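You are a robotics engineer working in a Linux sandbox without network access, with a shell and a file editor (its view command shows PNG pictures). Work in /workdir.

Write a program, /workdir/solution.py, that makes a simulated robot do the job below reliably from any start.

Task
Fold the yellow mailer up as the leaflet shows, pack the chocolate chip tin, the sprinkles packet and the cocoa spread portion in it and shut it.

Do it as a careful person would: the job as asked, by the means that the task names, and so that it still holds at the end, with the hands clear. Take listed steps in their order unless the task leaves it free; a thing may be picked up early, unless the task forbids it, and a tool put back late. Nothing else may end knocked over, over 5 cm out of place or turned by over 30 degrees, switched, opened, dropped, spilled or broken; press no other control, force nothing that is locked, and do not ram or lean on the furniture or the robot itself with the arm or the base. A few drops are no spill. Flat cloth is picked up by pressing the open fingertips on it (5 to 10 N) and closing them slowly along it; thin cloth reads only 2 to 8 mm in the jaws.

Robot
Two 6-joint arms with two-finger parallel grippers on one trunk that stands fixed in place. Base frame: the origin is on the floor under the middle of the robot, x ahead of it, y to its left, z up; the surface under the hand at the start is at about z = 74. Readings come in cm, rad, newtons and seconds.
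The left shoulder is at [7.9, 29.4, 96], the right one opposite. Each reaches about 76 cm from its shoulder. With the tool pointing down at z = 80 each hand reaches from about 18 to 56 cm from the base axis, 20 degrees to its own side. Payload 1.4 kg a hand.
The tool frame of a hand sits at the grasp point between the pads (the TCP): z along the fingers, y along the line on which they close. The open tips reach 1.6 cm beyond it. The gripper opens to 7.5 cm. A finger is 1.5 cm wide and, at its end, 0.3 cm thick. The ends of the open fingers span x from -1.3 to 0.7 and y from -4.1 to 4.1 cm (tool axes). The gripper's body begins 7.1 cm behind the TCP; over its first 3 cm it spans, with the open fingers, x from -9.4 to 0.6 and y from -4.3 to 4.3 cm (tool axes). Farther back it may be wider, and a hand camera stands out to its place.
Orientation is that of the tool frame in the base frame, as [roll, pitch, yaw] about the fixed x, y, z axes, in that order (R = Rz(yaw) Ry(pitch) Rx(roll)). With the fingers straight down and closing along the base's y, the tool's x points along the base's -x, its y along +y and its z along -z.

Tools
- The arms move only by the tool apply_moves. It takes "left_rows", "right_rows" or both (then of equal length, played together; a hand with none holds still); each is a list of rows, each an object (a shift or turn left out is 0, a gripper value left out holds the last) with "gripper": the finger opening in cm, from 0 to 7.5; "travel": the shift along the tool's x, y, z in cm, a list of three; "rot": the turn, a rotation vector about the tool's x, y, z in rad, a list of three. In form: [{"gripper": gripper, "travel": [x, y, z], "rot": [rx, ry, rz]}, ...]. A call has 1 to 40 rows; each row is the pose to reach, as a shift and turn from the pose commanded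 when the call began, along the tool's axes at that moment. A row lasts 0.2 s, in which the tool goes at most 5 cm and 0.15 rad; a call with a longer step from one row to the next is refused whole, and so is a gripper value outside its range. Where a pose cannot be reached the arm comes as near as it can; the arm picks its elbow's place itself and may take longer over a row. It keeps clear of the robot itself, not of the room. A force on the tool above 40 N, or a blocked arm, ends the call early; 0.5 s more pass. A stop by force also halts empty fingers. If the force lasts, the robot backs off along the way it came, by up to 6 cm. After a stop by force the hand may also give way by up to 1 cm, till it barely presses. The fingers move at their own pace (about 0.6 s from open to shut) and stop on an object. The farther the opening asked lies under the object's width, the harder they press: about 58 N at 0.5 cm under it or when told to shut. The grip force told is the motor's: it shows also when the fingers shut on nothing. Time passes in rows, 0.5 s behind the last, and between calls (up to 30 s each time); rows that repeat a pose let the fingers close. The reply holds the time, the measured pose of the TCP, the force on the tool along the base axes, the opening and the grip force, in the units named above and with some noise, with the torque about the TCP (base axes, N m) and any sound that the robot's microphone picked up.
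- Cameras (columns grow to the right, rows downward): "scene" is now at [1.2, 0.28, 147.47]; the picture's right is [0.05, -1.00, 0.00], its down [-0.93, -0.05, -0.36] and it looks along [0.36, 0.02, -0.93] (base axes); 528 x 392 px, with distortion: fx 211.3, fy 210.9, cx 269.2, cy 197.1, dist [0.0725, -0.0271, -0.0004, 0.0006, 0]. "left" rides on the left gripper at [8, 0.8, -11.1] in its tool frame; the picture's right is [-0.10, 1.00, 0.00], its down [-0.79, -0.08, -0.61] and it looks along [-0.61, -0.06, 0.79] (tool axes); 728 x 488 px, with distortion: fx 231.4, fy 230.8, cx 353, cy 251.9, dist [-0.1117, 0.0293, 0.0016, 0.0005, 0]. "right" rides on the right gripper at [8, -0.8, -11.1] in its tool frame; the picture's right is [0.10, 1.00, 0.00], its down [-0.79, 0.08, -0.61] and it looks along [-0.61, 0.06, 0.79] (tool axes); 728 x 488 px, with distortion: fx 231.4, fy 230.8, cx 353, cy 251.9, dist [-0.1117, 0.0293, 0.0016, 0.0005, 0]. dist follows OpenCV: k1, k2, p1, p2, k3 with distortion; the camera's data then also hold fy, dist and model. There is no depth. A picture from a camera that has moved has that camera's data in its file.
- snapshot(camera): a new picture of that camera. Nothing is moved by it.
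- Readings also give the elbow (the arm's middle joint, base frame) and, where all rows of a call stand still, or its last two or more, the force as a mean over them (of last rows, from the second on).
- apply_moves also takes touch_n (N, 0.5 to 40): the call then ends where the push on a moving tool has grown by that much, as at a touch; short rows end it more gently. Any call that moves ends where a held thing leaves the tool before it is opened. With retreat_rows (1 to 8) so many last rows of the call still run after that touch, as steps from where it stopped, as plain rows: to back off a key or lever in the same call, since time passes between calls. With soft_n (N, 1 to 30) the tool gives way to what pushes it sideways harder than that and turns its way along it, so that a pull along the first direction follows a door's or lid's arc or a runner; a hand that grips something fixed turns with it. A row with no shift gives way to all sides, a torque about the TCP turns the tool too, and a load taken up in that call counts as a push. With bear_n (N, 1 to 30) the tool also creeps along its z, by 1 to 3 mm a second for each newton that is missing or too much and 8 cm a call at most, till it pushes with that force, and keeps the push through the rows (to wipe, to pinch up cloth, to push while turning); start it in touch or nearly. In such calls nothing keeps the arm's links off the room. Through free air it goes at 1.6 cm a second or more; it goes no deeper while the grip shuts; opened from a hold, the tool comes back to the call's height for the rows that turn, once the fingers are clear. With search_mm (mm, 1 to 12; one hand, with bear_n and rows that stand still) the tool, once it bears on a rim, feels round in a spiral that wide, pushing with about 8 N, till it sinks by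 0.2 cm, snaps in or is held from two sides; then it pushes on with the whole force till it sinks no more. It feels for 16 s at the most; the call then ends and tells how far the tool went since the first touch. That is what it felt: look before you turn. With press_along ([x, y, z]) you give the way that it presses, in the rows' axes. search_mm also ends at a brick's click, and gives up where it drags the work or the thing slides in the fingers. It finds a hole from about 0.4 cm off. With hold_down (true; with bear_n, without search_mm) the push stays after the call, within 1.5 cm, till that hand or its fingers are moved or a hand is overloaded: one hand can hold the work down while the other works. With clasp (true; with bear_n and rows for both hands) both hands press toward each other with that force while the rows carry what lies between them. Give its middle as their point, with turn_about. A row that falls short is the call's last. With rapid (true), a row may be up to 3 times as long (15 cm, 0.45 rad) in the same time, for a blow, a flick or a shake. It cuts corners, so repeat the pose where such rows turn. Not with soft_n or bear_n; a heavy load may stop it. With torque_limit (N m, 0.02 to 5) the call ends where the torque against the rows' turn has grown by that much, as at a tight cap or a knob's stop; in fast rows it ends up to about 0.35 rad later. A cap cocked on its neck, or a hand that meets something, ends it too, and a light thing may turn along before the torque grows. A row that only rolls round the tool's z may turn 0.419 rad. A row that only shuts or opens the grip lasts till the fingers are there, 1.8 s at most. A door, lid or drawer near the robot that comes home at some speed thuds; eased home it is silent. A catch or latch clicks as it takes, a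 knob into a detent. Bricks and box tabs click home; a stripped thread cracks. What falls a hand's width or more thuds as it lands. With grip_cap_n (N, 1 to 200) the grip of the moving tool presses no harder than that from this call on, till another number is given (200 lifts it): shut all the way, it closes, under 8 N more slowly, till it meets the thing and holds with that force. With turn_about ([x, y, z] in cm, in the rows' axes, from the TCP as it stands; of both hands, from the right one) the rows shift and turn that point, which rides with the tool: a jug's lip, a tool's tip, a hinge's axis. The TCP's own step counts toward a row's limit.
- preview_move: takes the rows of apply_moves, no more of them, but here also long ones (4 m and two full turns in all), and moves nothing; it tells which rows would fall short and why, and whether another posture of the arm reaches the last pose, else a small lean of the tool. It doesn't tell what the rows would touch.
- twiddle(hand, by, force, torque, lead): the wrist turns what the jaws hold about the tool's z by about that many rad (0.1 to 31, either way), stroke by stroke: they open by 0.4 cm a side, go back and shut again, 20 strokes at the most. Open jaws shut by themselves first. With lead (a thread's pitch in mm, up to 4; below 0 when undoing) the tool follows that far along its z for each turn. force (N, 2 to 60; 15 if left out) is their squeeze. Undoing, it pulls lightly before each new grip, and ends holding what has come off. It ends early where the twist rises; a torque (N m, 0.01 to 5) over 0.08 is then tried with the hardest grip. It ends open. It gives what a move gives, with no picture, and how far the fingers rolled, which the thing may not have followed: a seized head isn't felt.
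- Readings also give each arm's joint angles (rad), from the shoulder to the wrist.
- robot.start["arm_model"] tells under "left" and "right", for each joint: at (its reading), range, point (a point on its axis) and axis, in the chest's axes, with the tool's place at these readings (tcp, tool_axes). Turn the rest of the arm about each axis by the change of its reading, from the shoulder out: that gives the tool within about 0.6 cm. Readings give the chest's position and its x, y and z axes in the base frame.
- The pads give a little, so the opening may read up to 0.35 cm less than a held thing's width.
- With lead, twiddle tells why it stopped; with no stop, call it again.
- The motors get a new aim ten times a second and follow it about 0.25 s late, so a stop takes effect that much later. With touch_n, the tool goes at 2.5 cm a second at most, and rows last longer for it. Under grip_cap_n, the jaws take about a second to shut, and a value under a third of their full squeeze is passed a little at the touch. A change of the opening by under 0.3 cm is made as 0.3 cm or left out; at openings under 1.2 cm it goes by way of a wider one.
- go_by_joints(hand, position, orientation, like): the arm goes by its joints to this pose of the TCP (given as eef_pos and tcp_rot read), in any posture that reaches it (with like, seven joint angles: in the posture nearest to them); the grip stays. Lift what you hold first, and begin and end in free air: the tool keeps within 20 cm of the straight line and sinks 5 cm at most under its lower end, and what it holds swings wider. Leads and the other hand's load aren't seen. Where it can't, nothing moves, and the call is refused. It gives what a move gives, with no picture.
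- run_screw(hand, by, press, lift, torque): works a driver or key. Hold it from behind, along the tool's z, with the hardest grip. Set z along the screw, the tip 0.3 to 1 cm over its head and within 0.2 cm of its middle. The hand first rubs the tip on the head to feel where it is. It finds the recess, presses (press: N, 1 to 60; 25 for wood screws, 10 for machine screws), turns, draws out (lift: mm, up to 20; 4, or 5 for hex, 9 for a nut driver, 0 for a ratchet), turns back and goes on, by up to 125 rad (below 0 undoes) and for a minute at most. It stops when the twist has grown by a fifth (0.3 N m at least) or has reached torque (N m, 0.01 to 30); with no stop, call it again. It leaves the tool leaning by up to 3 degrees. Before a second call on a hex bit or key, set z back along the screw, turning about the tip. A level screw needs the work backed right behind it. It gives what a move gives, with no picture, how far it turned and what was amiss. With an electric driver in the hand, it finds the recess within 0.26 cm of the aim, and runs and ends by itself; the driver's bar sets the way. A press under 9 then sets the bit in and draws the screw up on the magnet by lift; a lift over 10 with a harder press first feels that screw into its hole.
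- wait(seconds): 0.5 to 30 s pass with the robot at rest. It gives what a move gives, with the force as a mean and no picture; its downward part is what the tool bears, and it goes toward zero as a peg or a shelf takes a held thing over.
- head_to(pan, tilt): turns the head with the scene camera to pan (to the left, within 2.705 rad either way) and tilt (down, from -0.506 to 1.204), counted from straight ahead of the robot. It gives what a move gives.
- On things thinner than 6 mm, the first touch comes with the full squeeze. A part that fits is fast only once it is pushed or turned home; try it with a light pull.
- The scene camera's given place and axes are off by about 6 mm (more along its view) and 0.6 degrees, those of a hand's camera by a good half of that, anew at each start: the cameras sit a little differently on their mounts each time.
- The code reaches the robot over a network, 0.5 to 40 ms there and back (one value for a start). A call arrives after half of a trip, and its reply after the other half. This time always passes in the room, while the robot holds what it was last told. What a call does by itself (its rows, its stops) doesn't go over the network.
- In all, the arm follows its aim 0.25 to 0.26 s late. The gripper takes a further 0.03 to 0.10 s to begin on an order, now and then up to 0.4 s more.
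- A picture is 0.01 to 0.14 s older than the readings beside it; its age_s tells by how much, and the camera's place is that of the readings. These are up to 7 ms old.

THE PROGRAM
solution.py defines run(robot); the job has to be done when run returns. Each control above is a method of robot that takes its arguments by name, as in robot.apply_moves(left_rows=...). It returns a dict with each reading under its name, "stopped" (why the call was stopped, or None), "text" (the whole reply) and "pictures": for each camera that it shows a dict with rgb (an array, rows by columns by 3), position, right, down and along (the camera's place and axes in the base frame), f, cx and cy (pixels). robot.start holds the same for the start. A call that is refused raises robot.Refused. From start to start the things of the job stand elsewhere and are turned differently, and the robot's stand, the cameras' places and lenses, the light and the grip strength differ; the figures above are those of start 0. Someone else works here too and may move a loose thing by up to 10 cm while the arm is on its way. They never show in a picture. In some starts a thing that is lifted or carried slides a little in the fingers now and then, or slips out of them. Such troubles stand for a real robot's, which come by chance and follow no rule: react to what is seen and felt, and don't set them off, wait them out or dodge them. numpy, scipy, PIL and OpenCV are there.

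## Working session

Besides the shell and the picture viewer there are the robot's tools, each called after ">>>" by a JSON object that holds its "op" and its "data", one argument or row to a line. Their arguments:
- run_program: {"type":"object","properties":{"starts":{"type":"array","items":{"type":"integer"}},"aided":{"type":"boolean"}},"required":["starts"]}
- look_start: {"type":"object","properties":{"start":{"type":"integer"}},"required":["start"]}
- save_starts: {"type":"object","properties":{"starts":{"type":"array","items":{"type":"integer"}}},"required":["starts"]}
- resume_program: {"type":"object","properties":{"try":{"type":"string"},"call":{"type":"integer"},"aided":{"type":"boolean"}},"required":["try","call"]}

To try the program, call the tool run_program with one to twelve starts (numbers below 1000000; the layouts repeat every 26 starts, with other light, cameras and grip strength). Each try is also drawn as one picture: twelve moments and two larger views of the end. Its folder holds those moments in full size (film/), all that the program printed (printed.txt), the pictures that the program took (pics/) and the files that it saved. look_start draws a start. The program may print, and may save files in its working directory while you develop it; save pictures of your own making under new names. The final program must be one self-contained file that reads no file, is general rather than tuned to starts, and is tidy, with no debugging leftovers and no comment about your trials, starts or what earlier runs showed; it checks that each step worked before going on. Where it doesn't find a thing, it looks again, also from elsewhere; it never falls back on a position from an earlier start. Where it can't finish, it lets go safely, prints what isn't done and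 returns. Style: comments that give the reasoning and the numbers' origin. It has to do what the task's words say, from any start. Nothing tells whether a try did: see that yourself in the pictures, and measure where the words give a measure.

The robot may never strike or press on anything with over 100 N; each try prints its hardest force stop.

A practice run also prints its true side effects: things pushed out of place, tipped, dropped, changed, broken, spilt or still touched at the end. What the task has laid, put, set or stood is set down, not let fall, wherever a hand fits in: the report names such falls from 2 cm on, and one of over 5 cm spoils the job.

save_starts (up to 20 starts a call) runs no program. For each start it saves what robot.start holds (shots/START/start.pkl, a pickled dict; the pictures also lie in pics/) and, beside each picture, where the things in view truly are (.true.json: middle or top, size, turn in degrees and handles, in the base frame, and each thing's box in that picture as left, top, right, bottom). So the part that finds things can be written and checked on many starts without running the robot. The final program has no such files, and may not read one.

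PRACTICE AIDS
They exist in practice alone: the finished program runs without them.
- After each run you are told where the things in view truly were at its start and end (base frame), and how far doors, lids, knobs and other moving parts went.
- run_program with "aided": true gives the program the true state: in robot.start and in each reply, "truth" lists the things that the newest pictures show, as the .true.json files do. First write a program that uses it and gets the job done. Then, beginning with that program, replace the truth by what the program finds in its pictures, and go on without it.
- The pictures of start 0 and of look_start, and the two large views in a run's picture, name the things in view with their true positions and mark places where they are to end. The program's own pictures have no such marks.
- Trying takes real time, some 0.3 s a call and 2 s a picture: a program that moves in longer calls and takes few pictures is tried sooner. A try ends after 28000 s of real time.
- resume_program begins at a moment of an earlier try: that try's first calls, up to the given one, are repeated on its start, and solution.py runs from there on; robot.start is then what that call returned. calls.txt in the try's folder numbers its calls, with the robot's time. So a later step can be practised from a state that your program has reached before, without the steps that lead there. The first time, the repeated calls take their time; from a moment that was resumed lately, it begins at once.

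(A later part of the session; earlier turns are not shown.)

```bash
cd /workdir && sed -n 1,330p src/e_job.py
```

```text
# ---------------------------------------------------------------- the job
SIDE_CREASES, EARS = ('outer', 'rim', 'inner'), ('front ear', 'back ear')
BALANCE = vec(0, 5, 0)      # about the flat blank's centre of mass
SURFACE = CARD / 2
ROLL_AT = -2.4              # where along a side wall the fingers work, clear of the lid
# At some angles of a fold: where the fingertips touch (u, v), the camera's heading, the fingers' tilt
# and heading, and how far the tip stands off the card when the finger touches it. A back ear is first
# pushed near its foot: a higher push tips its wall forward, and its corner digs into the side.
SWEEPS = {'front ear': {0: (13, -8.8, 180, 40, 45, 0.4), 60: (13, -8.8, 180, 40, 75, 0.4),
                        150: (13, -8.8, 180, 32, 80, 0.5)},
          'back ear': {-25: (13.4, 7.1, 180, 50, 72, 1.4), 15: (13.4, 7.2, 180, 50, 85, 0.5),
                       50: (13.4, 7.4, 170, 50, 90, 0.5), 85: (13, 8.8, 112, 50, 72, 0.45),
                       150: (13, 8.8, 108, 50, 60, 0.3)},
          'wing': {0: (12.6, 16, 125, 45, 85, 0.7), 60: (12.6, 16, 112, 50, 75, 0.3),
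                   150: (12.6, 16, 108, 50, 60, 0.3)}}
GENTLE, FIRM = 9, 200       # limits of the grip: for the light items, and none
GRASP, GRASP_HEIGHT = vec(-0.2, 0, 0.8), 1.5    # this point of the pads so high: tips 0.4 over the table
PACK_TILT = 30              # at this lean the hand passes between the lid and the front wall
HOVER, CARRY = 5.0, 3.5     # heights for a last look at an item, and for carrying it over the others
PARK = 41                   # this far to the side, an item is clear of the blank and the hands


def grasp(place, tilt, toward):
    return Aim(place + GRASP_HEIGHT * EZ, tool_axes(toward + 180, tilt, toward), GRASP)


def pad(side, opening, up=0.0):
    """A point on one finger's pad, this far up from its tip, in tool axes."""
    return vec(0.1, side * opening / 2, 1.6 - up)


def astride_wall(mailer, u, axes):
    """Poses over the front wall as it stands by itself, and down it, a finger on each side."""
    top = mailer.on('front', vec(u, -11, 0))
    return [Aim(point, axes) for point in (top + 3 * EZ, top + EZ, mailer.on('front', vec(u, -9.3, 0)))]


class Job:
    def __init__(self, robot):
        self.robot, self.tracker = robot, Tracker(robot.start)
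        self.arms = Arms(robot, self.tracker)
        self.edge = None                # x of the table's near edge
        self.free = []                  # the creases that have been worked on and are not locked
        self.locked = []                # the sides that are locked
        self.views = []                 # the newest pictures of the whole table
        self.wall_held_at = {}
        self.carrier = None             # the hand that holds an item

    # ------------------------------------------------------------ looking and recovering
    @property
    def mailer(self):
        return self.tracker.mailer()

    def angle(self, name):
        return self.mailer.angles[name]

    def work_on(self, *names):
        self.free = [name for name in HINGES if name in (*self.free, *names)]

    def glance(self, *cameras):
        """Look at a mailer that has not been touched since the last look."""
        if self.tracker.fit([self.arms.view(camera) for camera in cameras]) < 0.45:
            raise Failed('the mailer is not where it was')

    def look(self, *cameras):
        self.tracker.loosen(0.4, 1.5, self.free)
        self.glance(*cameras)

    def stand_by(self, *hands):
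        self.arms.swing({hand: stand_by_aim(hand) for hand in hands}, grip=dict.fromkeys(hands, OPEN))

    def locate(self):
        """Find the mailer anywhere on the table. With its ears in, it looks much alike from both
        sides, and is taken to have turned by 40 degrees at most."""
        self.stand_by(*HANDS)
        self.views = [self.arms.view(camera) for camera in ('scene', *HANDS)]
        scene, mailer = self.views[0], self.mailer
        swing = 40 if self.angle(('front ear', 1)) > 45 else 180
        lids = [self.angle('lid')] + ([0, 30, 90] if self.angle('flap') > 30 else [])
        found = max((search_mailer(scene, mailer.bent({'lid': lid}), mailer.yaw + np.arange(-swing, swing + 1, 4))[0]
                     for lid in lids), key=scene.agreement)
        found, match = search_mailer(scene, found, found.yaw + np.arange(-4, 5, 2))
        if match < 0:
            raise Failed('the mailer is not in view')
        if scene.agreement(found) > scene.agreement(mailer) + 25:
            self.tracker.expect_pose(found.centre, found.yaw, 1.5, 3)
            if len(lids) > 1:
                self.tracker.expect_angle('lid', found.angles['lid'], 15)
        self.tracker.loosen(0.6, 2, self.free)
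        return self.views

    def take_stock(self):
        self.tracker.survey(self.locate(), self.free)

    def calibrate(self):
        """Pictures of the flat blank from two postures of each hand tell the arms' errors."""
        self.tracker.expect_pose(Tracker.MIDDLE, 0, 1.5, 3)
        self.tracker.fit(self.locate()[:1])
        for hand, side in SIDE.items():
            views = [view for view in self.views if view.camera == hand]
            for aim in (Aim(vec(40, 12 * side, 88), tool_axes(180)),
                        Aim(vec(44, 8 * side, 81), tool_axes(90 * side, 35, -45 * side))):
                self.arms.swing({hand: aim})
                views.append(self.arms.view(hand))
                self.tracker.fit(views[-1:])
            self.tracker.find_fingertips(views, self.arms.opening(hand))
            self.stand_by(hand)
        self.tracker.fit(self.locate())
        self.edge = find_table_edge(self.views[0])

    def back_off(self):
        """Set down what is carried and let go. The hands rise together, so that neither is in the
        other's way, and higher than the walls, so that they do not drag the box along."""
        arms, any_trouble = self.arms, suppress(Failed, self.robot.Refused)
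        with any_trouble:
            if self.carrier and arms.opening(self.carrier) > 3:
                here = arms.actual(self.carrier)
                self.set_down(self.carrier, here.shifted((TABLE + 0.8 - here.tip[2]) * EZ), CARRY)
        self.carrier = None
        here = {hand: arms.actual(hand) for hand in HANDS}
        with any_trouble:
            arms.move(here)
        for hand in HANDS:
            with any_trouble:
                arms.set_grip(hand, min(OPEN, arms.opening(hand) + 3), grip_cap_n=FIRM)
        with any_trouble:
            arms.move({hand: aim.shifted(np.clip(TABLE + 8 - aim.tip[2], 3, 7) * EZ - 2 * aim.axes[:, 2])
                       for hand, aim in here.items()})
        for hand in HANDS:
            with any_trouble:
                self.stand_by(hand)
                arms.resync(hand)

    def achieve(self, act, done, tries=4):
        """Act and look, until it is seen to be done."""
        trouble = 'it did not work'
        for _ in range(tries):
            if done():
                return
            try:
                act()
            except (Failed, self.robot.Refused) as error:
                trouble = error
                self.back_off()
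            self.take_stock()
        if not done():
            raise Failed(trouble)

    # ------------------------------------------------------------ handling the items
    def item_place(self, item):
        """Middle and yaw from the newest pictures. Where these do not show it, each hand in turn
        goes out over the table, which also uncovers what it hid."""
        def views():
            yield from self.views
            for hand, side in SIDE.items():
                self.arms.swing({hand: Aim(vec(48, 28 * side, 100), tool_axes(180, 15))})
                yield self.arms.view(hand)
                self.arms.swing({hand: Aim(vec(24, 22 * side, 100), tool_axes(180))})
                yield self.arms.view('scene')
                self.stand_by(hand)

        for view in views():
            found = find_item(view, item)
            if found and found[0][0] > self.edge - 2:
                return found
        raise Failed(f'the {item.name} is not in view')

    def ease(self, hand, aim):
        """How much room the joints have for a grasp and over it; 0 if the hand would hit something."""
        over = aim.shifted(3.5 * EZ)
        q, _ = self.tracker.joints_for(hand, over.p, over.axes)
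        room = self.arms.room(hand, [aim, aim.shifted(HOVER * EZ)])
        return min(room, 0.4) if room > 0.06 and self.arms.clearance(hand, q, OPEN, self.mailer) > 1 else 0

    def best_grasp(self, item, place, yaw, to_pack):
        """Hand, tilt, heading and width of the easiest grasp, or None. Only one kind of grasp
        fits into the box: across the item's width, leaning away from the lid."""
        ways = [(90, item.width), (270, item.width)]
        if item.round:
            ways = [(a, item.width) for a in range(0, 360, 20)]
        elif not to_pack:
            ways += [(0, item.length), (180, item.length)]
        hand, options = 'left' if place[1] > 0 else 'right', []
        for tilt in [PACK_TILT] if to_pack else [PACK_TILT, 15, 0, 45]:
            for way, width in ways:
                ease = self.ease(hand, grasp(place, tilt, yaw + way))
                if ease:
                    options.append((ease - 0.004 * abs(tilt - PACK_TILT) - 0.15 * width
                                    - 0.0003 * abs(wrap(yaw + way)), hand, tilt, yaw + way, width))
        return max(options)[1:] if options else None

    def pick_up(self, item, to_pack):
        """Hover until the hand's camera shows the item under the fingers, then take it gently."""
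        place, yaw = self.item_place(item)
        for _ in range(4):
            choice = self.best_grasp(item, place, yaw, to_pack)
            if not choice:
                raise Failed(f'the {item.name} is out of reach')
            hand, tilt, toward, width = choice
            self.arms.swing({hand: grasp(place + HOVER * EZ, tilt, toward)}, grip={hand: OPEN})
            # Glare may blind the hand's camera; the grip's width below then has to tell.
            seen, seen_yaw = find_item(self.arms.view(hand), item) or (place, yaw)
            off, twist = np.linalg.norm(seen - place), wrap(2 * (seen_yaw - yaw)) / 2
            place, yaw, toward = seen, seen_yaw, toward + twist
            if off < 1.5 and abs(twist) < 12:
                break
        self.arms.move({hand: [grasp(place + z * EZ, tilt, toward) for z in (3, 0)]}, step=1)
        self.arms.settle(hand, 0.25)
        self.arms.set_grip(hand, SHUT, grip_cap_n=GENTLE)
        self.arms.set_grip(hand, SHUT)
        if abs(self.arms.opening(hand) - width) > 0.6:
            raise Failed(f'the fingers missed the {item.name}')
        self.carrier = hand
        self.arms.move({hand: self.arms.aim[hand].shifted(CARRY * EZ)}, rest=0)
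        return hand, tilt, yaw - toward

    def set_down(self, hand, aim, height):
        """Lower the held item until it bears, open the fingers by a little, and rise again."""
        self.arms.move({hand: aim.shifted(0.8 * EZ)}, step=1)
        self.arms.settle(hand, 0.2)
        self.arms.move({hand: aim.pushing(-1.5 * EZ)}, step=0.4)
        self.arms.set_grip(hand, min(OPEN, self.arms.opening(hand) + 0.9))
        self.carrier = None
        self.arms.move({hand: aim.shifted(height * EZ)}, rest=0, grip_cap_n=FIRM)

    def is_parked(self, item):
        """Out of the way of the swinging blank and the hands, and where it can be taken to pack."""
        place, yaw = self.item_place(item)
        return (abs(place[1]) > PARK - 2.5 and self.mailer.distance(place[None])[0] > 3.5
                and self.best_grasp(item, place, yaw, True))

    def free_spots(self, item):
        """Bare wood on the item's side of the table, the roomiest first."""
        place, _ = self.item_place(item)
        xs, ys = np.arange(20, 70), np.sign(place[1]) * np.arange(25, 56)
        colour, _ = self.views[0].from_above(against_wood(self.views[0]), xs, ys)
        grid = np.stack(np.meshgrid(xs, ys, [TABLE], indexing='ij'), -1)[:, :, 0]
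        bare = (abs(colour) < (0.08, 0.12, 0.6)).all(2) | (np.linalg.norm(grid - place, axis=2) < 5.5)
        room = cv2.distanceTransform(np.uint8(bare & (grid[..., 0] > self.edge)), cv2.DIST_L2, 5)
        score = np.minimum(room, 8) - 0.05 * abs(grid[..., 0] - 46) - 1.2 * abs(abs(grid[..., 1]) - PARK)
        score[(abs(grid[..., 0] - 47) > 13) | (abs(grid[..., 1]) < PARK - 1)] = -np.inf
        return grid.reshape(-1, 3)[np.argsort(-score.ravel())[:40]]

    def park(self, item):
        spots = self.free_spots(item)
        hand, tilt, yaw = self.pick_up(item, False)
        aims = (grasp(spot, tilt, toward) for spot in spots for toward in vec(15, 45, -15, 75) * SIDE[hand]
                if self.ease(hand, grasp(spot, tilt, toward)) and self.best_grasp(item, spot, yaw + toward, True))
        aim = next(aims, self.arms.aim[hand].shifted(-CARRY * EZ))
        self.arms.swing({hand: aim.shifted(CARRY * EZ)})
        self.set_down(hand, aim, HOVER)

    def is_packed(self, item):
        """Seen on the box's floor, clear of where the wings come down."""
        mailer = self.mailer
        return any((abs((outline - mailer.centre) @ mailer.axes)[:, :2] < (8.8, 6.5)).all()
                   for outline in patches(self.views[0], item))

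    def pack(self, item):
        """The items lie in a row. At the ends the fingers point a little outward, so that their
        thick upper part clears the side wall."""
        if not self.best_grasp(item, *self.item_place(item), True):
            self.park(item)
            self.take_stock()
        hand, _, _ = self.pick_up(item, True)

        def slot():
            ahead = self.mailer.yaw + 90
            return Aim(self.mailer.at(5.3 * item.slot, 0.2, GRASP_HEIGHT + 0.2 * abs(item.slot)),
                       turn(heading(ahead), -8 * item.slot) @ tool_axes(ahead + 180, PACK_TILT, ahead), GRASP)

        beside = grasp(self.mailer.at(-19 * SIDE[hand], -2), PACK_TILT, self.mailer.yaw + 90)
        self.arms.swing({hand: beside.shifted(CARRY * EZ)})
        self.look(hand, 'scene')
        self.arms.move({hand: [beside.shifted(7.5 * EZ), slot().shifted(7.5 * EZ)]}, step=2)
        self.set_down(hand, slot(), 8)

    # ------------------------------------------------------------ sliding the blank
    def plan_slide(self, mailer, centre, yaw):
        """Two fingertip tracks that slide the blank as far toward a pose as the arms allow."""
        spots = np.array([(u, v, 0) for u in range(-20, 21, 2) for v in range(-10, 27, 2)], float)
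        spots = spots[np.any([(spots @ panel.normals.T <= panel.offsets - 1.2).all(1)
                              for panel in PANELS.values()], 0)] + SURFACE * EZ
        swing, begin = wrap(yaw - mailer.yaw), mailer.at(*BALANCE)
        shift = mailer.moved(centre, yaw).at(*BALANCE) - begin
        axes = {hand: tool_axes(180, 35, -45 * SIDE[hand]) for hand in HANDS}
        for share in (1, 0.7, 0.5, 0.35, 0.25, 0.15):
            if abs(swing) * share > 70:
                continue
            tracks = np.stack([begin + t * shift + (spots - BALANCE) @ turn(EZ, mailer.yaw + t * swing).T
                               for t in np.linspace(0, share, 9)], 1)
            # The leaning hand's camera stands 14 cm nearer the robot's plate than its fingertips.
            on_table = tracks[..., 0].min(1) > max(self.edge + 2.5, 36)
            usable = {hand: np.array([ok and self.arms.room(hand, [Aim(p, axes[hand]) for p in track[::4]]) > 0.15
                                      for ok, track in zip(on_table, tracks)]) for hand in HANDS}
            # A wide pair has the leverage to turn the card against the table's friction.
            apart = tracks[:, None] - tracks[None]
            lever = np.minimum(np.linalg.norm(apart[:, :, 0], axis=-1), 26)
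            room = np.minimum(apart[..., 1].min(2), 22)
            off = np.linalg.norm((spots[:, None] + spots[None]) / 2 - BALANCE, axis=-1)
            score = np.where(np.outer(usable['left'], usable['right']) & (lever > 18) & (room > 14),
                             lever + room - 0.2 * off, 0)
            if score.any():
                pair = np.unravel_index(score.argmax(), score.shape)
                return {hand: (tracks[i], axes[hand]) for hand, i in zip(HANDS, pair)}
        raise Failed('the blank is out of reach')

    def slide(self, centre, yaw):
        """Press two shut fingertips on the card and move them with it: they grip it better than
        the table does. Each leads by half its push, to overcome the table's friction."""
        plan, press = self.plan_slide(self.mailer, centre, yaw), 6.0
        self.arms.swing({hand: Aim(track[0] + 4 * EZ, axes) for hand, (track, axes) in plan.items()},
                        grip=dict.fromkeys(HANDS, SHUT))
        paths = {}
        for hand, (track, axes) in plan.items():
            way = unit(np.gradient(track, axis=0))
            lead, track = 0.5 * way, np.r_[track[:1], track[1:] + 0.5 * way[1:]]
            paths[hand] = ([Aim(track[0] + 0.5 * EZ, axes), Aim(track[0], axes, force=-press * EZ)]
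                           + [Aim(p, axes, force=press * (d - EZ)) for p, d in zip(track[1:], lead[1:])]
                           + [Aim(track[-1], axes, force=-press * EZ), Aim(track[-1], axes),
                              Aim(track[-1] + 3 * EZ, axes)])
        self.arms.move(paths, rest=0)

    def bring_blank(self, centre, yaw, within=(0.7, 3.0), twist=5):
        """Slide the flat blank to a pose, turning it near the table's edge, away from the leaflet."""
        for _ in range(10):
            mailer = self.mailer
            swing = wrap(yaw - mailer.yaw)
```

```bash
cd /workdir && sed -n 330,600p src/e_job.py
```

```text
            swing = wrap(yaw - mailer.yaw)
            if (abs(mailer.centre[:2] - centre[:2]) < within).all() and abs(swing) < twist:
                return
            hub = vec(max(self.edge + 12, 41), centre[1], 0)
            if abs(swing) > 25:
                far = np.linalg.norm((mailer.at(*BALANCE) - hub)[:2]) > 8
                step = mailer.yaw + (0 if far else swing - 10 * np.sign(swing))
                self.slide(hub - turn(EZ, step) @ BALANCE, step)
            else:
                self.slide(centre, yaw)
            self.tracker.fit(self.locate()[:1])
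        raise Failed('the blank would not slide into place')

    # ------------------------------------------------------------ carrying
    def wall_grip(self, hand, mailer, u, flip, slant=0):
        """The pose that holds the standing front wall from above. Where an upright hand cannot
        reach, it leans and bends the wall with it. None if it cannot reach at all."""
        for lean in (0, 5, -5, 10, -10, 15, -15, 20, -20, 30):
            bent = mailer.bent({'front': 90 + lean})
            along, down, _ = bent.frames['front'][1].T
            aim = Aim(bent.on('front', vec(u, -9.3 if slant > 40 else -8.3, 0)),
                      np.array([flip * along, np.cross(down, flip * along), down]).T @ turn(EY, -slant))
            if self.arms.room(hand, [aim] + astride_wall(mailer, u, aim.axes)) > 0.1:
                return aim
        return None

    def take_wall(self, hand, u, flip, slant=0):
        grip = self.wall_grip(hand, self.mailer, u, flip, slant)
        if not grip:
            raise Failed('the front wall is out of reach')
        self.wall_held_at[hand] = u
        self.arms.swing({hand: astride_wall(self.mailer, u, grip.axes)[0]}, grip={hand: 5.0})
        self.look(hand)
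        grip = self.wall_grip(hand, self.mailer, u, flip, slant) or grip
        self.arms.move({hand: astride_wall(self.mailer, u, grip.axes)[1:]}, rest=1)
        self.arms.move({hand: grip}, rest=3, grip={hand: SHUT})

    def leave_wall(self, hand):
        path = astride_wall(self.mailer, self.wall_held_at[hand], self.arms.aim[hand].axes)[::-1]
        self.arms.move({hand: path[0]}, rest=2, grip={hand: 5.0})
        self.arms.move({hand: path[1:]}, step=2.5, rest=1)

    def carry(self, centre, yaw, sense):
        """Take the blank by its front wall to a pose, turning in this sense, with as many new
        grips as the wrist needs."""
        hand = 'left'
        for _ in range(5):
            mailer = self.mailer
            swing = (sense * (yaw - mailer.yaw) + 40) % 360 - 40
            swing *= sense
            begin = mailer.at(*BALANCE)
            shift = mailer.moved(centre, yaw).at(*BALANCE) - begin
            if abs(swing) < 3 and np.linalg.norm(mailer.centre[:2] - centre[:2]) < 0.7:
                return
            poses = [mailer.moved(begin + t * shift - turn(EZ, mailer.yaw + t * swing) @ BALANCE,
                                  mailer.yaw + t * swing) for t in np.linspace(0, 1, 19)]
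            options = []
            for u in (0, -5, 5):
                for flip in (1, -1):
                    path = [self.wall_grip(hand, pose, u, flip) for pose in poses] + [None]
                    options.append((path.index(None), u, flip))
            count, u, flip = max(options, key=lambda option: option[0])
            if count < 2:
                raise Failed('the front wall is out of reach')
            self.take_wall(hand, u, flip)
            path = [self.wall_grip(hand, pose, u, flip) for pose in poses[:count]]
            path = [aim for aim in path if aim]
            self.arms.move({hand: [aim.shifted(0.6 * EZ) for aim in path] + path[-1:]}, rest=1)
            self.arms.settle(hand)
            self.tracker.expect_pose(poses[count - 1].centre, poses[count - 1].yaw, 0.7, 2)
            self.leave_wall(hand)
            self.look(hand, 'scene')
        raise Failed('the blank could not be carried into place')

    # ------------------------------------------------------------ folding
    def hold_down(self, hand, u, v, press=12.0):
        """Pin the card with one fingertip, the hand leaning out of the other one's way. The jaws
        stay a little open, because shut tips catch the card between them."""
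        axes = tool_axes(180, 42, -90 * SIDE[hand])
        aim = Aim(self.mailer.at(u, v, SURFACE), axes, pad(-np.sign(axes[2, 1]), 0.7))
        self.arms.swing({hand: aim.shifted(4 * EZ)}, grip={hand: 0.7})
        self.arms.move({hand: [aim.shifted(0.5 * EZ), aim.pushing(-press * EZ)]}, step=1)

    def let_go(self, hand, up=5.0):
        aim = self.arms.aim[hand]
        self.arms.move({hand: [aim.pushing((0, 0, 0)), aim.shifted(up * EZ)]}, rest=0)

    def fork(self, point, ahead, tilt, up=0.0, force=(0, 0, 0)):
        """The open right hand, pointing `ahead`, with its near finger's pad at a point."""
        axes = tool_axes(ahead - 90, tilt, ahead)
        return Aim(point, axes, pad(-np.sign(axes[:, 1] @ heading(ahead)), OPEN, up), force)

    def fork_under(self, edge, ahead):
        """Bring the near fingertip down just outside an edge that overhangs the table. The hand is
        almost upright, because the nearest table leaves little room before the robot's plate."""
        self.arms.swing({'right': self.fork(edge(self.mailer) + 7 * EZ, ahead, 10, 1.2)},
                        grip={'right': OPEN})
        self.look('right')
        point = edge(self.mailer) - 0.5 * heading(ahead)
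        self.arms.move({'right': [self.fork(point + z * EZ, ahead, 10, 1.2) for z in (2, 0)]}, step=1)
        self.arms.settle('right')
        self.glance('right')

    def fold_front(self):
        """Card springs back by almost half, so the wall is bent to 141 degrees, where its ears
        meet the side walls, and held there for 10 s; it then rests nearly upright."""
        if self.angle('front') < 25:
            self.bring_blank(vec(self.edge + 10, 0, 0), -90)     # the wall overhangs by about 2 cm
        u, ahead = 5, self.mailer.yaw + 90
        self.work_on('front')
        self.hold_down('left', -2.5, 2.2, 15)
        self.fork_under(lambda mailer: mailer.on('front', vec(u, -11.5, 0)), ahead)
        mailer = self.mailer

        def at(angle, radius, tilt, up):
            bent = mailer.bent({'front': angle})
            # A fresh crease takes 2 N; pressing toward the crease keeps the edge on the pad.
            force = vec(0, 2.5 * (angle < 60), np.interp(angle, [0, 20, 60], [0, 2, 1]))
            return self.fork(bent.on('front', vec(u, -5.6 - radius, 0)), ahead, tilt, up,
                             bent.frames['front'][1] @ force)

        steps = ([(a, 5.5, 20, 1.2) for a in (0, 8, 16, 28, 40, 55)] + [(70, 4.8, 25, 0.3)]
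                 + [(a, 4.6, 30, 0) for a in (90, 110, 130, 145, 156)])
        self.arms.move({'right': [at(*step) for step in steps if step[0] > mailer.angles['front'] - 8]}, step=1)
        self.robot.wait(seconds=10)
        back = [at(angle, 4.6, 30, 0).pushing((0, 0, 0)) for angle in (115, 90, 68)]
        self.arms.move({'right': back + [back[-1].shifted(7 * EZ)]}, rest=0)
        self.let_go('left', 9)
        self.tracker.expect_angle('front', 83, 8)

    def fold_back(self):
        """The lid and the back wall are lifted as one by the flap's end. The near fingertip slides
        down to the wall once the lid leans away far enough to pass under the far finger."""
        self.carry(vec(51.5, 4, 0), 90, -1)
        u, ahead = 2, self.mailer.yaw - 90
        outcome = {'back': 95, 'lid': 0, ('back ear', 1): -24, ('back ear', -1): -24, 'front': 70}
        self.work_on(*outcome)
        self.hold_down('left', 18.5, 1.5, 13)
        self.fork_under(lambda mailer: mailer.on('flap', vec(u, 28.08, 0)), ahead)
        mailer = self.mailer

        def at(angle, v, tilt, up=0.0):
            # The lid's and the flap's creases bend a little, but do not break.
            bent = mailer.bent({'back': angle, 'flap': min(0.2 * angle, 4) * (v > 24),
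                                'lid': min(0.7 * angle, 13) * np.clip((v - 11.6) / 10, 0, 1)})
            panel = 'flap' if v > 22.57 else 'lid' if v > 11.6 else 'back'
            # From 140 degrees on, the ears bear on the side walls and have to flex.
            push = np.interp(angle, [140, 155], [0, 10]) * bent.frames['back'][1][:, 2]
            return self.fork(bent.on(panel, vec(u, v, 0)), ahead, tilt, up, push)

        steps = ([(a, 27.4, 17 + 0.4 * a, 1.2) for a in (0, 2, 4, 8, 12, 18, 24, 32, 40, 50, 60)]
                 + [(75, 26, 48), (90, 25.5, 56), (105, 25, 62), (118, 24.5, 65), (125, 20, 65),
                    (132, 14, 60), (138, 10.5, 52), (147, 10.5, 48), (159, 10.5, 45)])
        self.arms.move({'right': [at(*step) for step in steps if step[0] > mailer.angles['back'] - 4]}, step=1.2)
        self.robot.wait(seconds=10)
        back = at(120, 10.5, 45)
        self.arms.move({'right': [back, back.shifted(4 * EZ - 14 * heading(ahead))]}, step=2, rest=0)
        # Out here only a hand that leans against the lid could take the front wall again, so the
        # finger that pins the blank draws it nearer. It then turns about the far side's middle.
        pin, pivot = self.arms.aim['left'], mailer.at(-12, 0)
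        self.arms.move({'left': [pin.shifted(-x * EX, vec(-3, 0, -6)) for x in (0, 8)]}, rest=0)
        self.let_go('left', 9)
        self.tracker.expect_pose(pivot + turn(EZ, 15) @ (mailer.centre - pivot), mailer.yaw + 15, 1, 4)
        for name, angle in outcome.items():
            self.tracker.expect_angle(name, angle, 7)

    def work_place(self):
        return vec(max(42, self.edge + 5), 0, 0)

    def faces_front(self):
        mailer = self.mailer
        return abs(wrap(mailer.yaw + 90)) < 8 and np.linalg.norm((mailer.centre - self.work_place())[:2]) < 3

    def face_front(self):
        if not self.faces_front():
            self.carry(self.work_place(), -90, 1)
            self.stand_by('left')

    def hold_wall(self, hand, u=5, slant=36):
        """Grip the front wall on this hand's side of the middle, the camera outward."""
        self.face_front()
        self.take_wall(hand, -u * SIDE[hand], -SIDE[hand], slant)

    def sweep(self, hand, mailer, part, angle, out=0.0, off=0.0, push=0.0):
        """The shut fingertips on the outer face of an ear or a wing, whose creases stand upright."""
        s, ahead = -SIDE[hand], mailer.yaw + 90
        u, v, camera, tilt, toward, gap = (np.interp(angle, list(SWEEPS[part]), values)
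                                           for values in zip(*SWEEPS[part].values()))
        bent = mailer.bent({(part, s): angle})
        return Aim(bent.on((part, s), vec(s * u, v, -gap - off)) + s * out * mailer.axes[:, 0],
                   tool_axes(ahead + s * camera, tilt, ahead + s * toward),
                   force=push * bent.frames[part, s][1][:, 2])

    def fold_ear(self, hand, ear, most=160):
        """An ear springs back to 0.57 of its fold. The back wall gives way to the push."""
        name, mailer = (ear, -SIDE[hand]), self.mailer
        now, back = mailer.angles[name], mailer.angles['back']
        self.work_on(name)

        def at(angle, out=0.0, off=0.0):
            leaning = mailer.bent({'back': np.interp(angle, [90, 150], [back, 66])})
            return self.sweep(hand, leaning, ear, angle, out, off)

        self.arms.swing({hand: at(now, 6, 1).shifted(3 * EZ)}, grip={hand: SHUT})
        self.arms.move({hand: [at(now, 3, 1), at(now, 0, 1), *map(at, np.linspace(now, most, 14))]}, step=1)
        self.robot.wait(seconds=3)
        self.arms.move({hand: [at(a) for a in (135, 110, 90, 70)] + [at(70, 0, 5)]}, rest=0)
        self.tracker.expect_angle(name, 88, 10)
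        self.tracker.expect_angle('back', back - 5, 10)
        self.look(hand)

    def loose_ears(self, hand, least=78):
        return [ear for ear in EARS if self.angle((ear, -SIDE[hand])) < least]

    def fold_ears(self, hand):
        self.hold_wall(OTHER[hand])
        for ear in self.loose_ears(hand):
            self.fold_ear(hand, ear)
        # Only from close by do the ears show against the card behind them.
        self.arms.swing({hand: self.sweep(hand, self.mailer, 'back ear', 85, 6).shifted(EZ)})
        views = [self.arms.view(hand)]
        for ear in EARS:
            self.tracker.choose(views, (ear, -SIDE[hand]), (88, 15, -20))
        self.stand_by(hand)
        self.leave_wall(OTHER[hand])

    def fold_wing(self, hand, most=165):
        """A wing takes 2.5 N, under which the lid leans over and the box yields in the other hand."""
        self.hold_wall(OTHER[hand], 2, 46)
        name, mailer = ('wing', -SIDE[hand]), self.mailer
        now = mailer.angles[name]
        self.work_on(name)

        def at(angle, out=0.0, off=0.0, load=0.0):
            give = np.interp(angle, [0, 20, 60, 100, 150], [0, 12, 10, 0, -4]) * load
            return self.sweep(hand, mailer.bent({'lid': mailer.angles['lid'] + give}), 'wing', angle,
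                              out, off, 2.5 * load)

        self.arms.swing({hand: at(now, 5, 1.5)}, grip={hand: SHUT})
        self.arms.follow(hand, [at(now, 0, 1.5)] + [at(a, load=min(1, (a - now) / 25))
                                                    for a in np.linspace(now, most, 14)])
        self.robot.wait(seconds=3)
        self.arms.move({hand: [at(a, load=(a - 85) / 80) for a in (140, 115, 90)] + [at(70), at(70, 0, 5)]}, rest=0)
        self.tracker.expect_angle(name, 90, 10)
        self.tracker.expect_angle('lid', 0, 4)
        self.stand_by(hand)
        self.leave_wall(OTHER[hand])
        self.inspect(OTHER[hand])

    def inspect(self, hand):
        """Look at the box from over its front, where both wings show against the table."""
        mailer = self.mailer
        ahead = mailer.yaw + 90
        self.arms.swing({hand: Aim(mailer.at(0, -7, 17), tool_axes(ahead + 180, 15, ahead))}, grip={hand: OPEN})
        self.look(hand)

    def draw_back_wall(self, hand):
        """Folding its ears leaves the back wall leaning out. Under 84 degrees they stand too high
        for a side to roll over them, so the wall is drawn upright by one of them."""
        self.face_front()
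        s, mailer = -SIDE[hand], self.mailer
        ahead, now = mailer.yaw + 90, mailer.angles['back']

        def at(angle, press=0.0):
            return Aim(mailer.bent({'back': angle}).on(('back ear', s), vec(s * 12, 8.8, 0)),
                       tool_axes(ahead + 180, angle - 47, ahead), force=-press * EZ)

        self.arms.swing({hand: at(now).shifted(5 * EZ)}, grip={hand: 4.0})
        self.arms.move({hand: at(now)}, rest=1)
        self.arms.set_grip(hand, SHUT)
        self.arms.move({hand: [at(a, 3) for a in np.linspace(now, 93, 4)] + [at(88)]}, step=0.5)
```

```bash
cd /workdir && sed -n 600,830p src/e_job.py
```

```text
        self.arms.move({hand: [at(a, 3) for a in np.linspace(now, 93, 4)] + [at(88)]}, step=0.5)
        self.arms.set_grip(hand, 3.0)
        self.arms.move({hand: at(88).shifted(6 * EZ - 2 * heading(ahead))}, rest=0)
        self.tracker.expect_angle('back', 86, 6)
        self.look(hand)

    def side_axes(self, hand, tilt, lean=25):
        """The fingers close across a side wall, point inward by `tilt`, and lean away from the lid."""
        ahead = self.mailer.yaw + 90
        return tool_axes(ahead + 180, tilt, ahead - 90 * SIDE[hand]) @ turn(EY, -lean)

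    def raise_side(self, hand):
        """The other hand lifts the front wall, so that the fingertips get under the flat side."""
        s, mailer, holder = -SIDE[hand], self.mailer, OTHER[hand]
        axes, hold = self.side_axes(hand, 50), self.arms.aim[holder]

        def at(u, z):
            return Aim(mailer.at(s * u, ROLL_AT, z), axes)

        self.arms.swing({hand: at(24, 3)}, grip={hand: SHUT})
        self.arms.move({holder: hold.shifted(4 * EZ + 0.5 * heading(mailer.yaw + 90))}, step=1)
        self.arms.move({hand: [at(23, 0.7), at(20.3, 0.7), at(20.3, 2)]}, step=1, rest=0)
        self.arms.move({holder: hold, hand: at(20, 2.2)}, step=1, rest=0)

    def roll_side(self, hand):
        """The upper finger stands the side up and pushes its inner wall over, while the lower one
        comes to lie against the outer wall; then both close on the fold."""
        s, mailer = -SIDE[hand], self.mailer
        axes = self.side_axes(hand, 50)
        upper = np.sign(axes[2, 1])

        def bent(outer, roll):
            return mailer.bent({('outer', s): outer, ('rim', s): 0.4 * roll, ('inner', s): 0.6 * roll})

        path = []
        for outer, roll in [(a, 0) for a in range(20, 91, 10)] + [(90, a) for a in range(15, 76, 15)]:
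            opening = np.interp(outer, [50, 90], [0, 6.2])
            gap = np.interp(outer + roll, [0, 40, 60, 105], [1.5, 0.5, 0.3, 0.15])
            path.append((Aim(bent(outer, roll).on(('inner', s), vec(s * 20.2, ROLL_AT, -gap)), axes,
                             pad(upper, opening)), opening))
        if mailer.angles['rim', s] + mailer.angles['inner', s] > 30:
            # A side that has been rolled before is bent already, and is met from beside.
            path = [(path[-1][0].shifted(out * s * mailer.axes[:, 0]), 6.2) for out in (10, 0)]
            self.arms.swing({hand: path[0][0]}, grip={hand: 6.2})
        for roll in (90, 105, 120, 135, 150, 160):
            shape, up = bent(90, roll), np.interp(roll, [120, 160], [0, 1])
            inner = shape.on(('inner', s), vec(s * (20.2 - up), ROLL_AT, -SURFACE))
            outer = shape.on(('outer', s), vec(s * (11.5 + up), ROLL_AT, -SURFACE))
            opening = np.linalg.norm(inner - outer)
            tilt = np.degrees(np.arcsin((inner - outer)[2] / opening))
            path.append((Aim((inner + outer) / 2, self.side_axes(hand, tilt)), opening))
        aims, openings = zip(*path)
        self.arms.move({hand: list(aims)}, step=1, grip={hand: openings})
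        for name in SIDE_CREASES:
            self.tracker.expect_angle((name, s), 50, 12)        # where they spring back to

    def seat_tabs(self, hand):
        """The tabs are a push fit. Rolling the pinched double wall outward about its top shears
        the inner wall down by a millimetre or two, until both are heard to click. The wrist then
        leans over the box, so it stands as steep as the lid allows, to pass over the other hand."""
        s, mailer, depth = -SIDE[hand], self.mailer, 3.3

        def at(roll, force):
            upright = self.side_axes(hand, -roll, 0)
            inward = -np.sign(upright[:, 1] @ mailer.axes[:, 0] * s)
            half = (0.6 * cosd(roll) + depth * sind(roll)) / 2
            return Aim(mailer.at(s * 9.65, ROLL_AT, 6.05) + upright @ vec(0, inward * half, depth),
                       self.side_axes(hand, -roll, 18), force=-force * EZ)

        for _ in range(3):
            self.arms.move({hand: at(7, 0)}, rest=0)
            self.arms.set_grip(hand, SHUT)
            with suppress(Blocked):
                for roll in (16, 22):
                    if self.arms.clicks < 2:
                        self.arms.move({hand: at(roll, 12)}, step=0.3, rest=3)
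            with suppress(Blocked):
                self.arms.move({hand: self.arms.actual(hand).pushing(-2 * EZ)}, rest=0)
            self.arms.set_grip(hand, 3.0)
            if self.arms.clicks >= 2:
                return
        self.arms.set_grip(hand, OPEN)

    def lock_side(self, hand):
        s, holder = -SIDE[hand], OTHER[hand]
        self.work_on(*((name, s) for name in SIDE_CREASES))
        if not self.locked:
            self.draw_back_wall(holder)
        self.hold_wall(holder, 4.5, 50)
        if self.angle(('rim', s)) + self.angle(('inner', s)) < 30:
            self.raise_side(hand)
        self.look(holder)
        if self.angle('back') < 82:
            raise Failed('the back wall leans out')
        self.arms.clicks = 0
        try:
            self.roll_side(hand)
            self.seat_tabs(hand)
        finally:
            if self.arms.clicks >= 2:
                self.locked.append(hand)
                held = [(name, s) for name in SIDE_CREASES + EARS] + ['front', 'back']
                self.free = [name for name in self.free if name not in held]
                for name in held:
                    self.tracker.expect_angle(name, 90, 1)
        self.let_go(hand, 7)
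        self.stand_by(hand)
        self.leave_wall(holder)

    def is_locked(self, hand):
        return hand in self.locked

    def crease_flap(self):
        """A push would fold the lid, not the flap, so the flap is pinched and turned about its
        crease. The hand cannot point upward, so the other one tips the box back meanwhile."""
        self.hold_wall('left', 5, 46)
        mailer, hold = self.mailer, self.arms.aim['left']
        pivot = mailer.at(0, HALF_DEPTH)

        def at(angle, back=0.0):
            tip = turn(mailer.axes[:, 0], -np.interp(angle, [56, 106], [0, 26]))
            bent = Mailer(pivot + tip @ (mailer.centre - pivot), tip @ mailer.axes, {**mailer.angles, 'flap': angle})
            along, out, face = bent.frames['flap'][1].T
            z = -(along + out) / np.sqrt(2)
            return (Aim(pivot + tip @ (hold.tip - pivot), tip @ hold.axes),
                    Aim(bent.on('flap', vec(3.5, 25.3, 0)) - back * z, np.array([np.cross(face, z), face, z]).T))

        def turn_flap(*angles):
            self.arms.move(dict(zip(HANDS, map(list, zip(*map(at, angles))))), step=1)

        now = mailer.angles['flap']
        self.work_on('flap')
        self.arms.swing({'right': at(now, 7)[1]}, grip={'right': 5.0})
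        self.arms.move({'right': at(now)[1]})
        self.arms.set_grip('right', SHUT)
        turn_flap(*np.linspace(now, 106, 12))
        self.robot.wait(seconds=3)
        turn_flap(96, 86, 76, 66, 56)
        self.arms.set_grip('right', 4.0)
        self.arms.move({'right': at(56, 7)[1]}, rest=0)
        self.tracker.expect_angle('flap', 58, 10)
        self.tracker.expect_angle('lid', 2, 5)
        self.stand_by('right')
        self.leave_wall('left')

    def look_from_beside(self):
        """From low beside the box, the lid and the flap stand out against the room."""
        mailer = self.mailer
        self.arms.swing({'right': Aim(mailer.at(20, 0, 15), tool_axes(mailer.yaw, 45, mailer.yaw + 180))},
                        grip={'right': OPEN})
        self.tracker.loosen(0.6, 2, self.free)
        self.tracker.survey([self.arms.view('right'), self.arms.view('scene')], self.free)

    def shut_lid(self, flap=112):
        """The flap's end clears the front wall only if it is bent by over 104 degrees as the lid
        passes 61, and a push on it would shove the box. So the fingers straddle the ridge between
        lid and flap, squeeze them together, and swing both over. The flap is bent no further than
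        it must be, because its spring against the front wall is what keeps the lid shut."""
        self.look_from_beside()
        mailer, u = self.mailer, 1.0
        along, lid, now = mailer.axes[:, 0], mailer.angles['lid'], mailer.angles['flap']

        def axes_at(tilt):
            return turn(along, tilt) @ mailer.axes @ turn(EX, 180) @ turn(EY, -48)

        def straddle(lid, angle, reach, tilt, spare, push, lean=0.0):
            opening = reach * sind(angle) / cosd(tilt - lid) + spare
            near = mailer.bent({'lid': lid, 'flap': angle}).on('flap', vec(u, 22.57 + reach, -SURFACE))
            return Aim(near, axes_at(tilt), vec(0.6, opening / 2, 1.6), turn(along, lean) @ EZ * -push), opening

        def press(lid, tilt, opening, push=2.5):
            far = mailer.bent({'lid': lid}).on('lid', vec(u, 19.1, -0.2))
            return Aim(far, axes_at(tilt), vec(0.6, -opening / 2, 1.6), turn(along, 10) @ EZ * -push), opening

        # The lid leans over under the push, and the more so the nearer to the ridge the fingertip is.
        # So that one begins far out on the flap, and moves in only once the flap is past a right angle.
        squeeze = [straddle(lid + give, *rest) for give, *rest in (
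            (0, now, 4.3, 10, 1.5, 0), (2, 65, 4.3, 5, 1.5, 0.8), (4, 75, 4.3, 0, 1.5, 1.2, 8),
            (5, 85, 4.3, -5, 1.3, 1.5, 12), (6, 95, 4, -10, 1.2, 1.8, 15), (8, 103, 3.7, -15, 1, 2.2, 15),
            (11, flap - 3, 3.5, -18, 0.8, 2.4, 12))]
        above, opening = straddle(lid, now - 12, 4.3, 10, 1.5, 0)
        self.arms.swing({'right': above.shifted(2 * EZ)}, grip={'right': opening})
        self.arms.follow('right', *zip(
            (above, opening), *squeeze,
            *(straddle(a, flap, 3.5, a - 32, 0.3, np.interp(a, [25, 50], [2.6, 1.6]))
              for a in np.linspace(lid + 14, 70, 15)),
            press(72, 30, 4.7), press(75, 22, 6), *(press(a, 15, 6) for a in (80, 85, 90))))
        self.arms.move({'right': press(90, 15, 6, 8)[0]})
        self.robot.wait(seconds=12)
        self.let_go('right', 12)
        self.tracker.expect_angle('lid', 88, 3)
        self.tracker.expect_angle('flap', 90, 3)
        self.look_from_beside()

    def plan(self):
        """The leaflet's steps in order, as (words, action, check)."""
        def both(words, act, done, *args):
            return words, partial(act, *args), partial(done, *args)

        def beyond(name, angle):
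            return lambda: self.angle(name) > angle

        return [
            ('find the blank and the table', self.calibrate, lambda: self.edge),
            *(both(f'put the {item.name} aside', self.park, self.is_parked, item) for item in ITEMS),
            ('fold the front wall up', self.fold_front, beyond('front', 74)),
            ('fold the back wall up', self.fold_back, beyond('back', 70)),
            ('turn the front to the robot', self.face_front, self.faces_front),
            *(both(f'fold the {hand} ears in', self.fold_ears, lambda hand: not self.loose_ears(hand), hand)
              for hand in HANDS[::-1]),
            *(both(f'roll and lock the {hand} side', self.lock_side, self.is_locked, hand) for hand in HANDS),
            *(both(f'pack the {item.name}', self.pack, self.is_packed, item) for item in ITEMS),
            *((f'fold the {hand} wing in', partial(self.fold_wing, hand), beyond(('wing', -SIDE[hand]), 86))
              for hand in HANDS),
            ('crease the flap', self.crease_flap, beyond('flap', 42)),
            ('shut the lid', self.shut_lid, beyond('lid', 84))]


def run(robot):
    job = Job(robot)
    steps = job.plan()
    for index, (_, act, done) in enumerate(steps):
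        try:
            job.achieve(act, done)
        except (Failed, robot.Refused) as trouble:
            job.back_off()
            print(f'Stopped: {trouble}. Not done:', '; '.join(step[0] for step in steps[index:]))
            return
```

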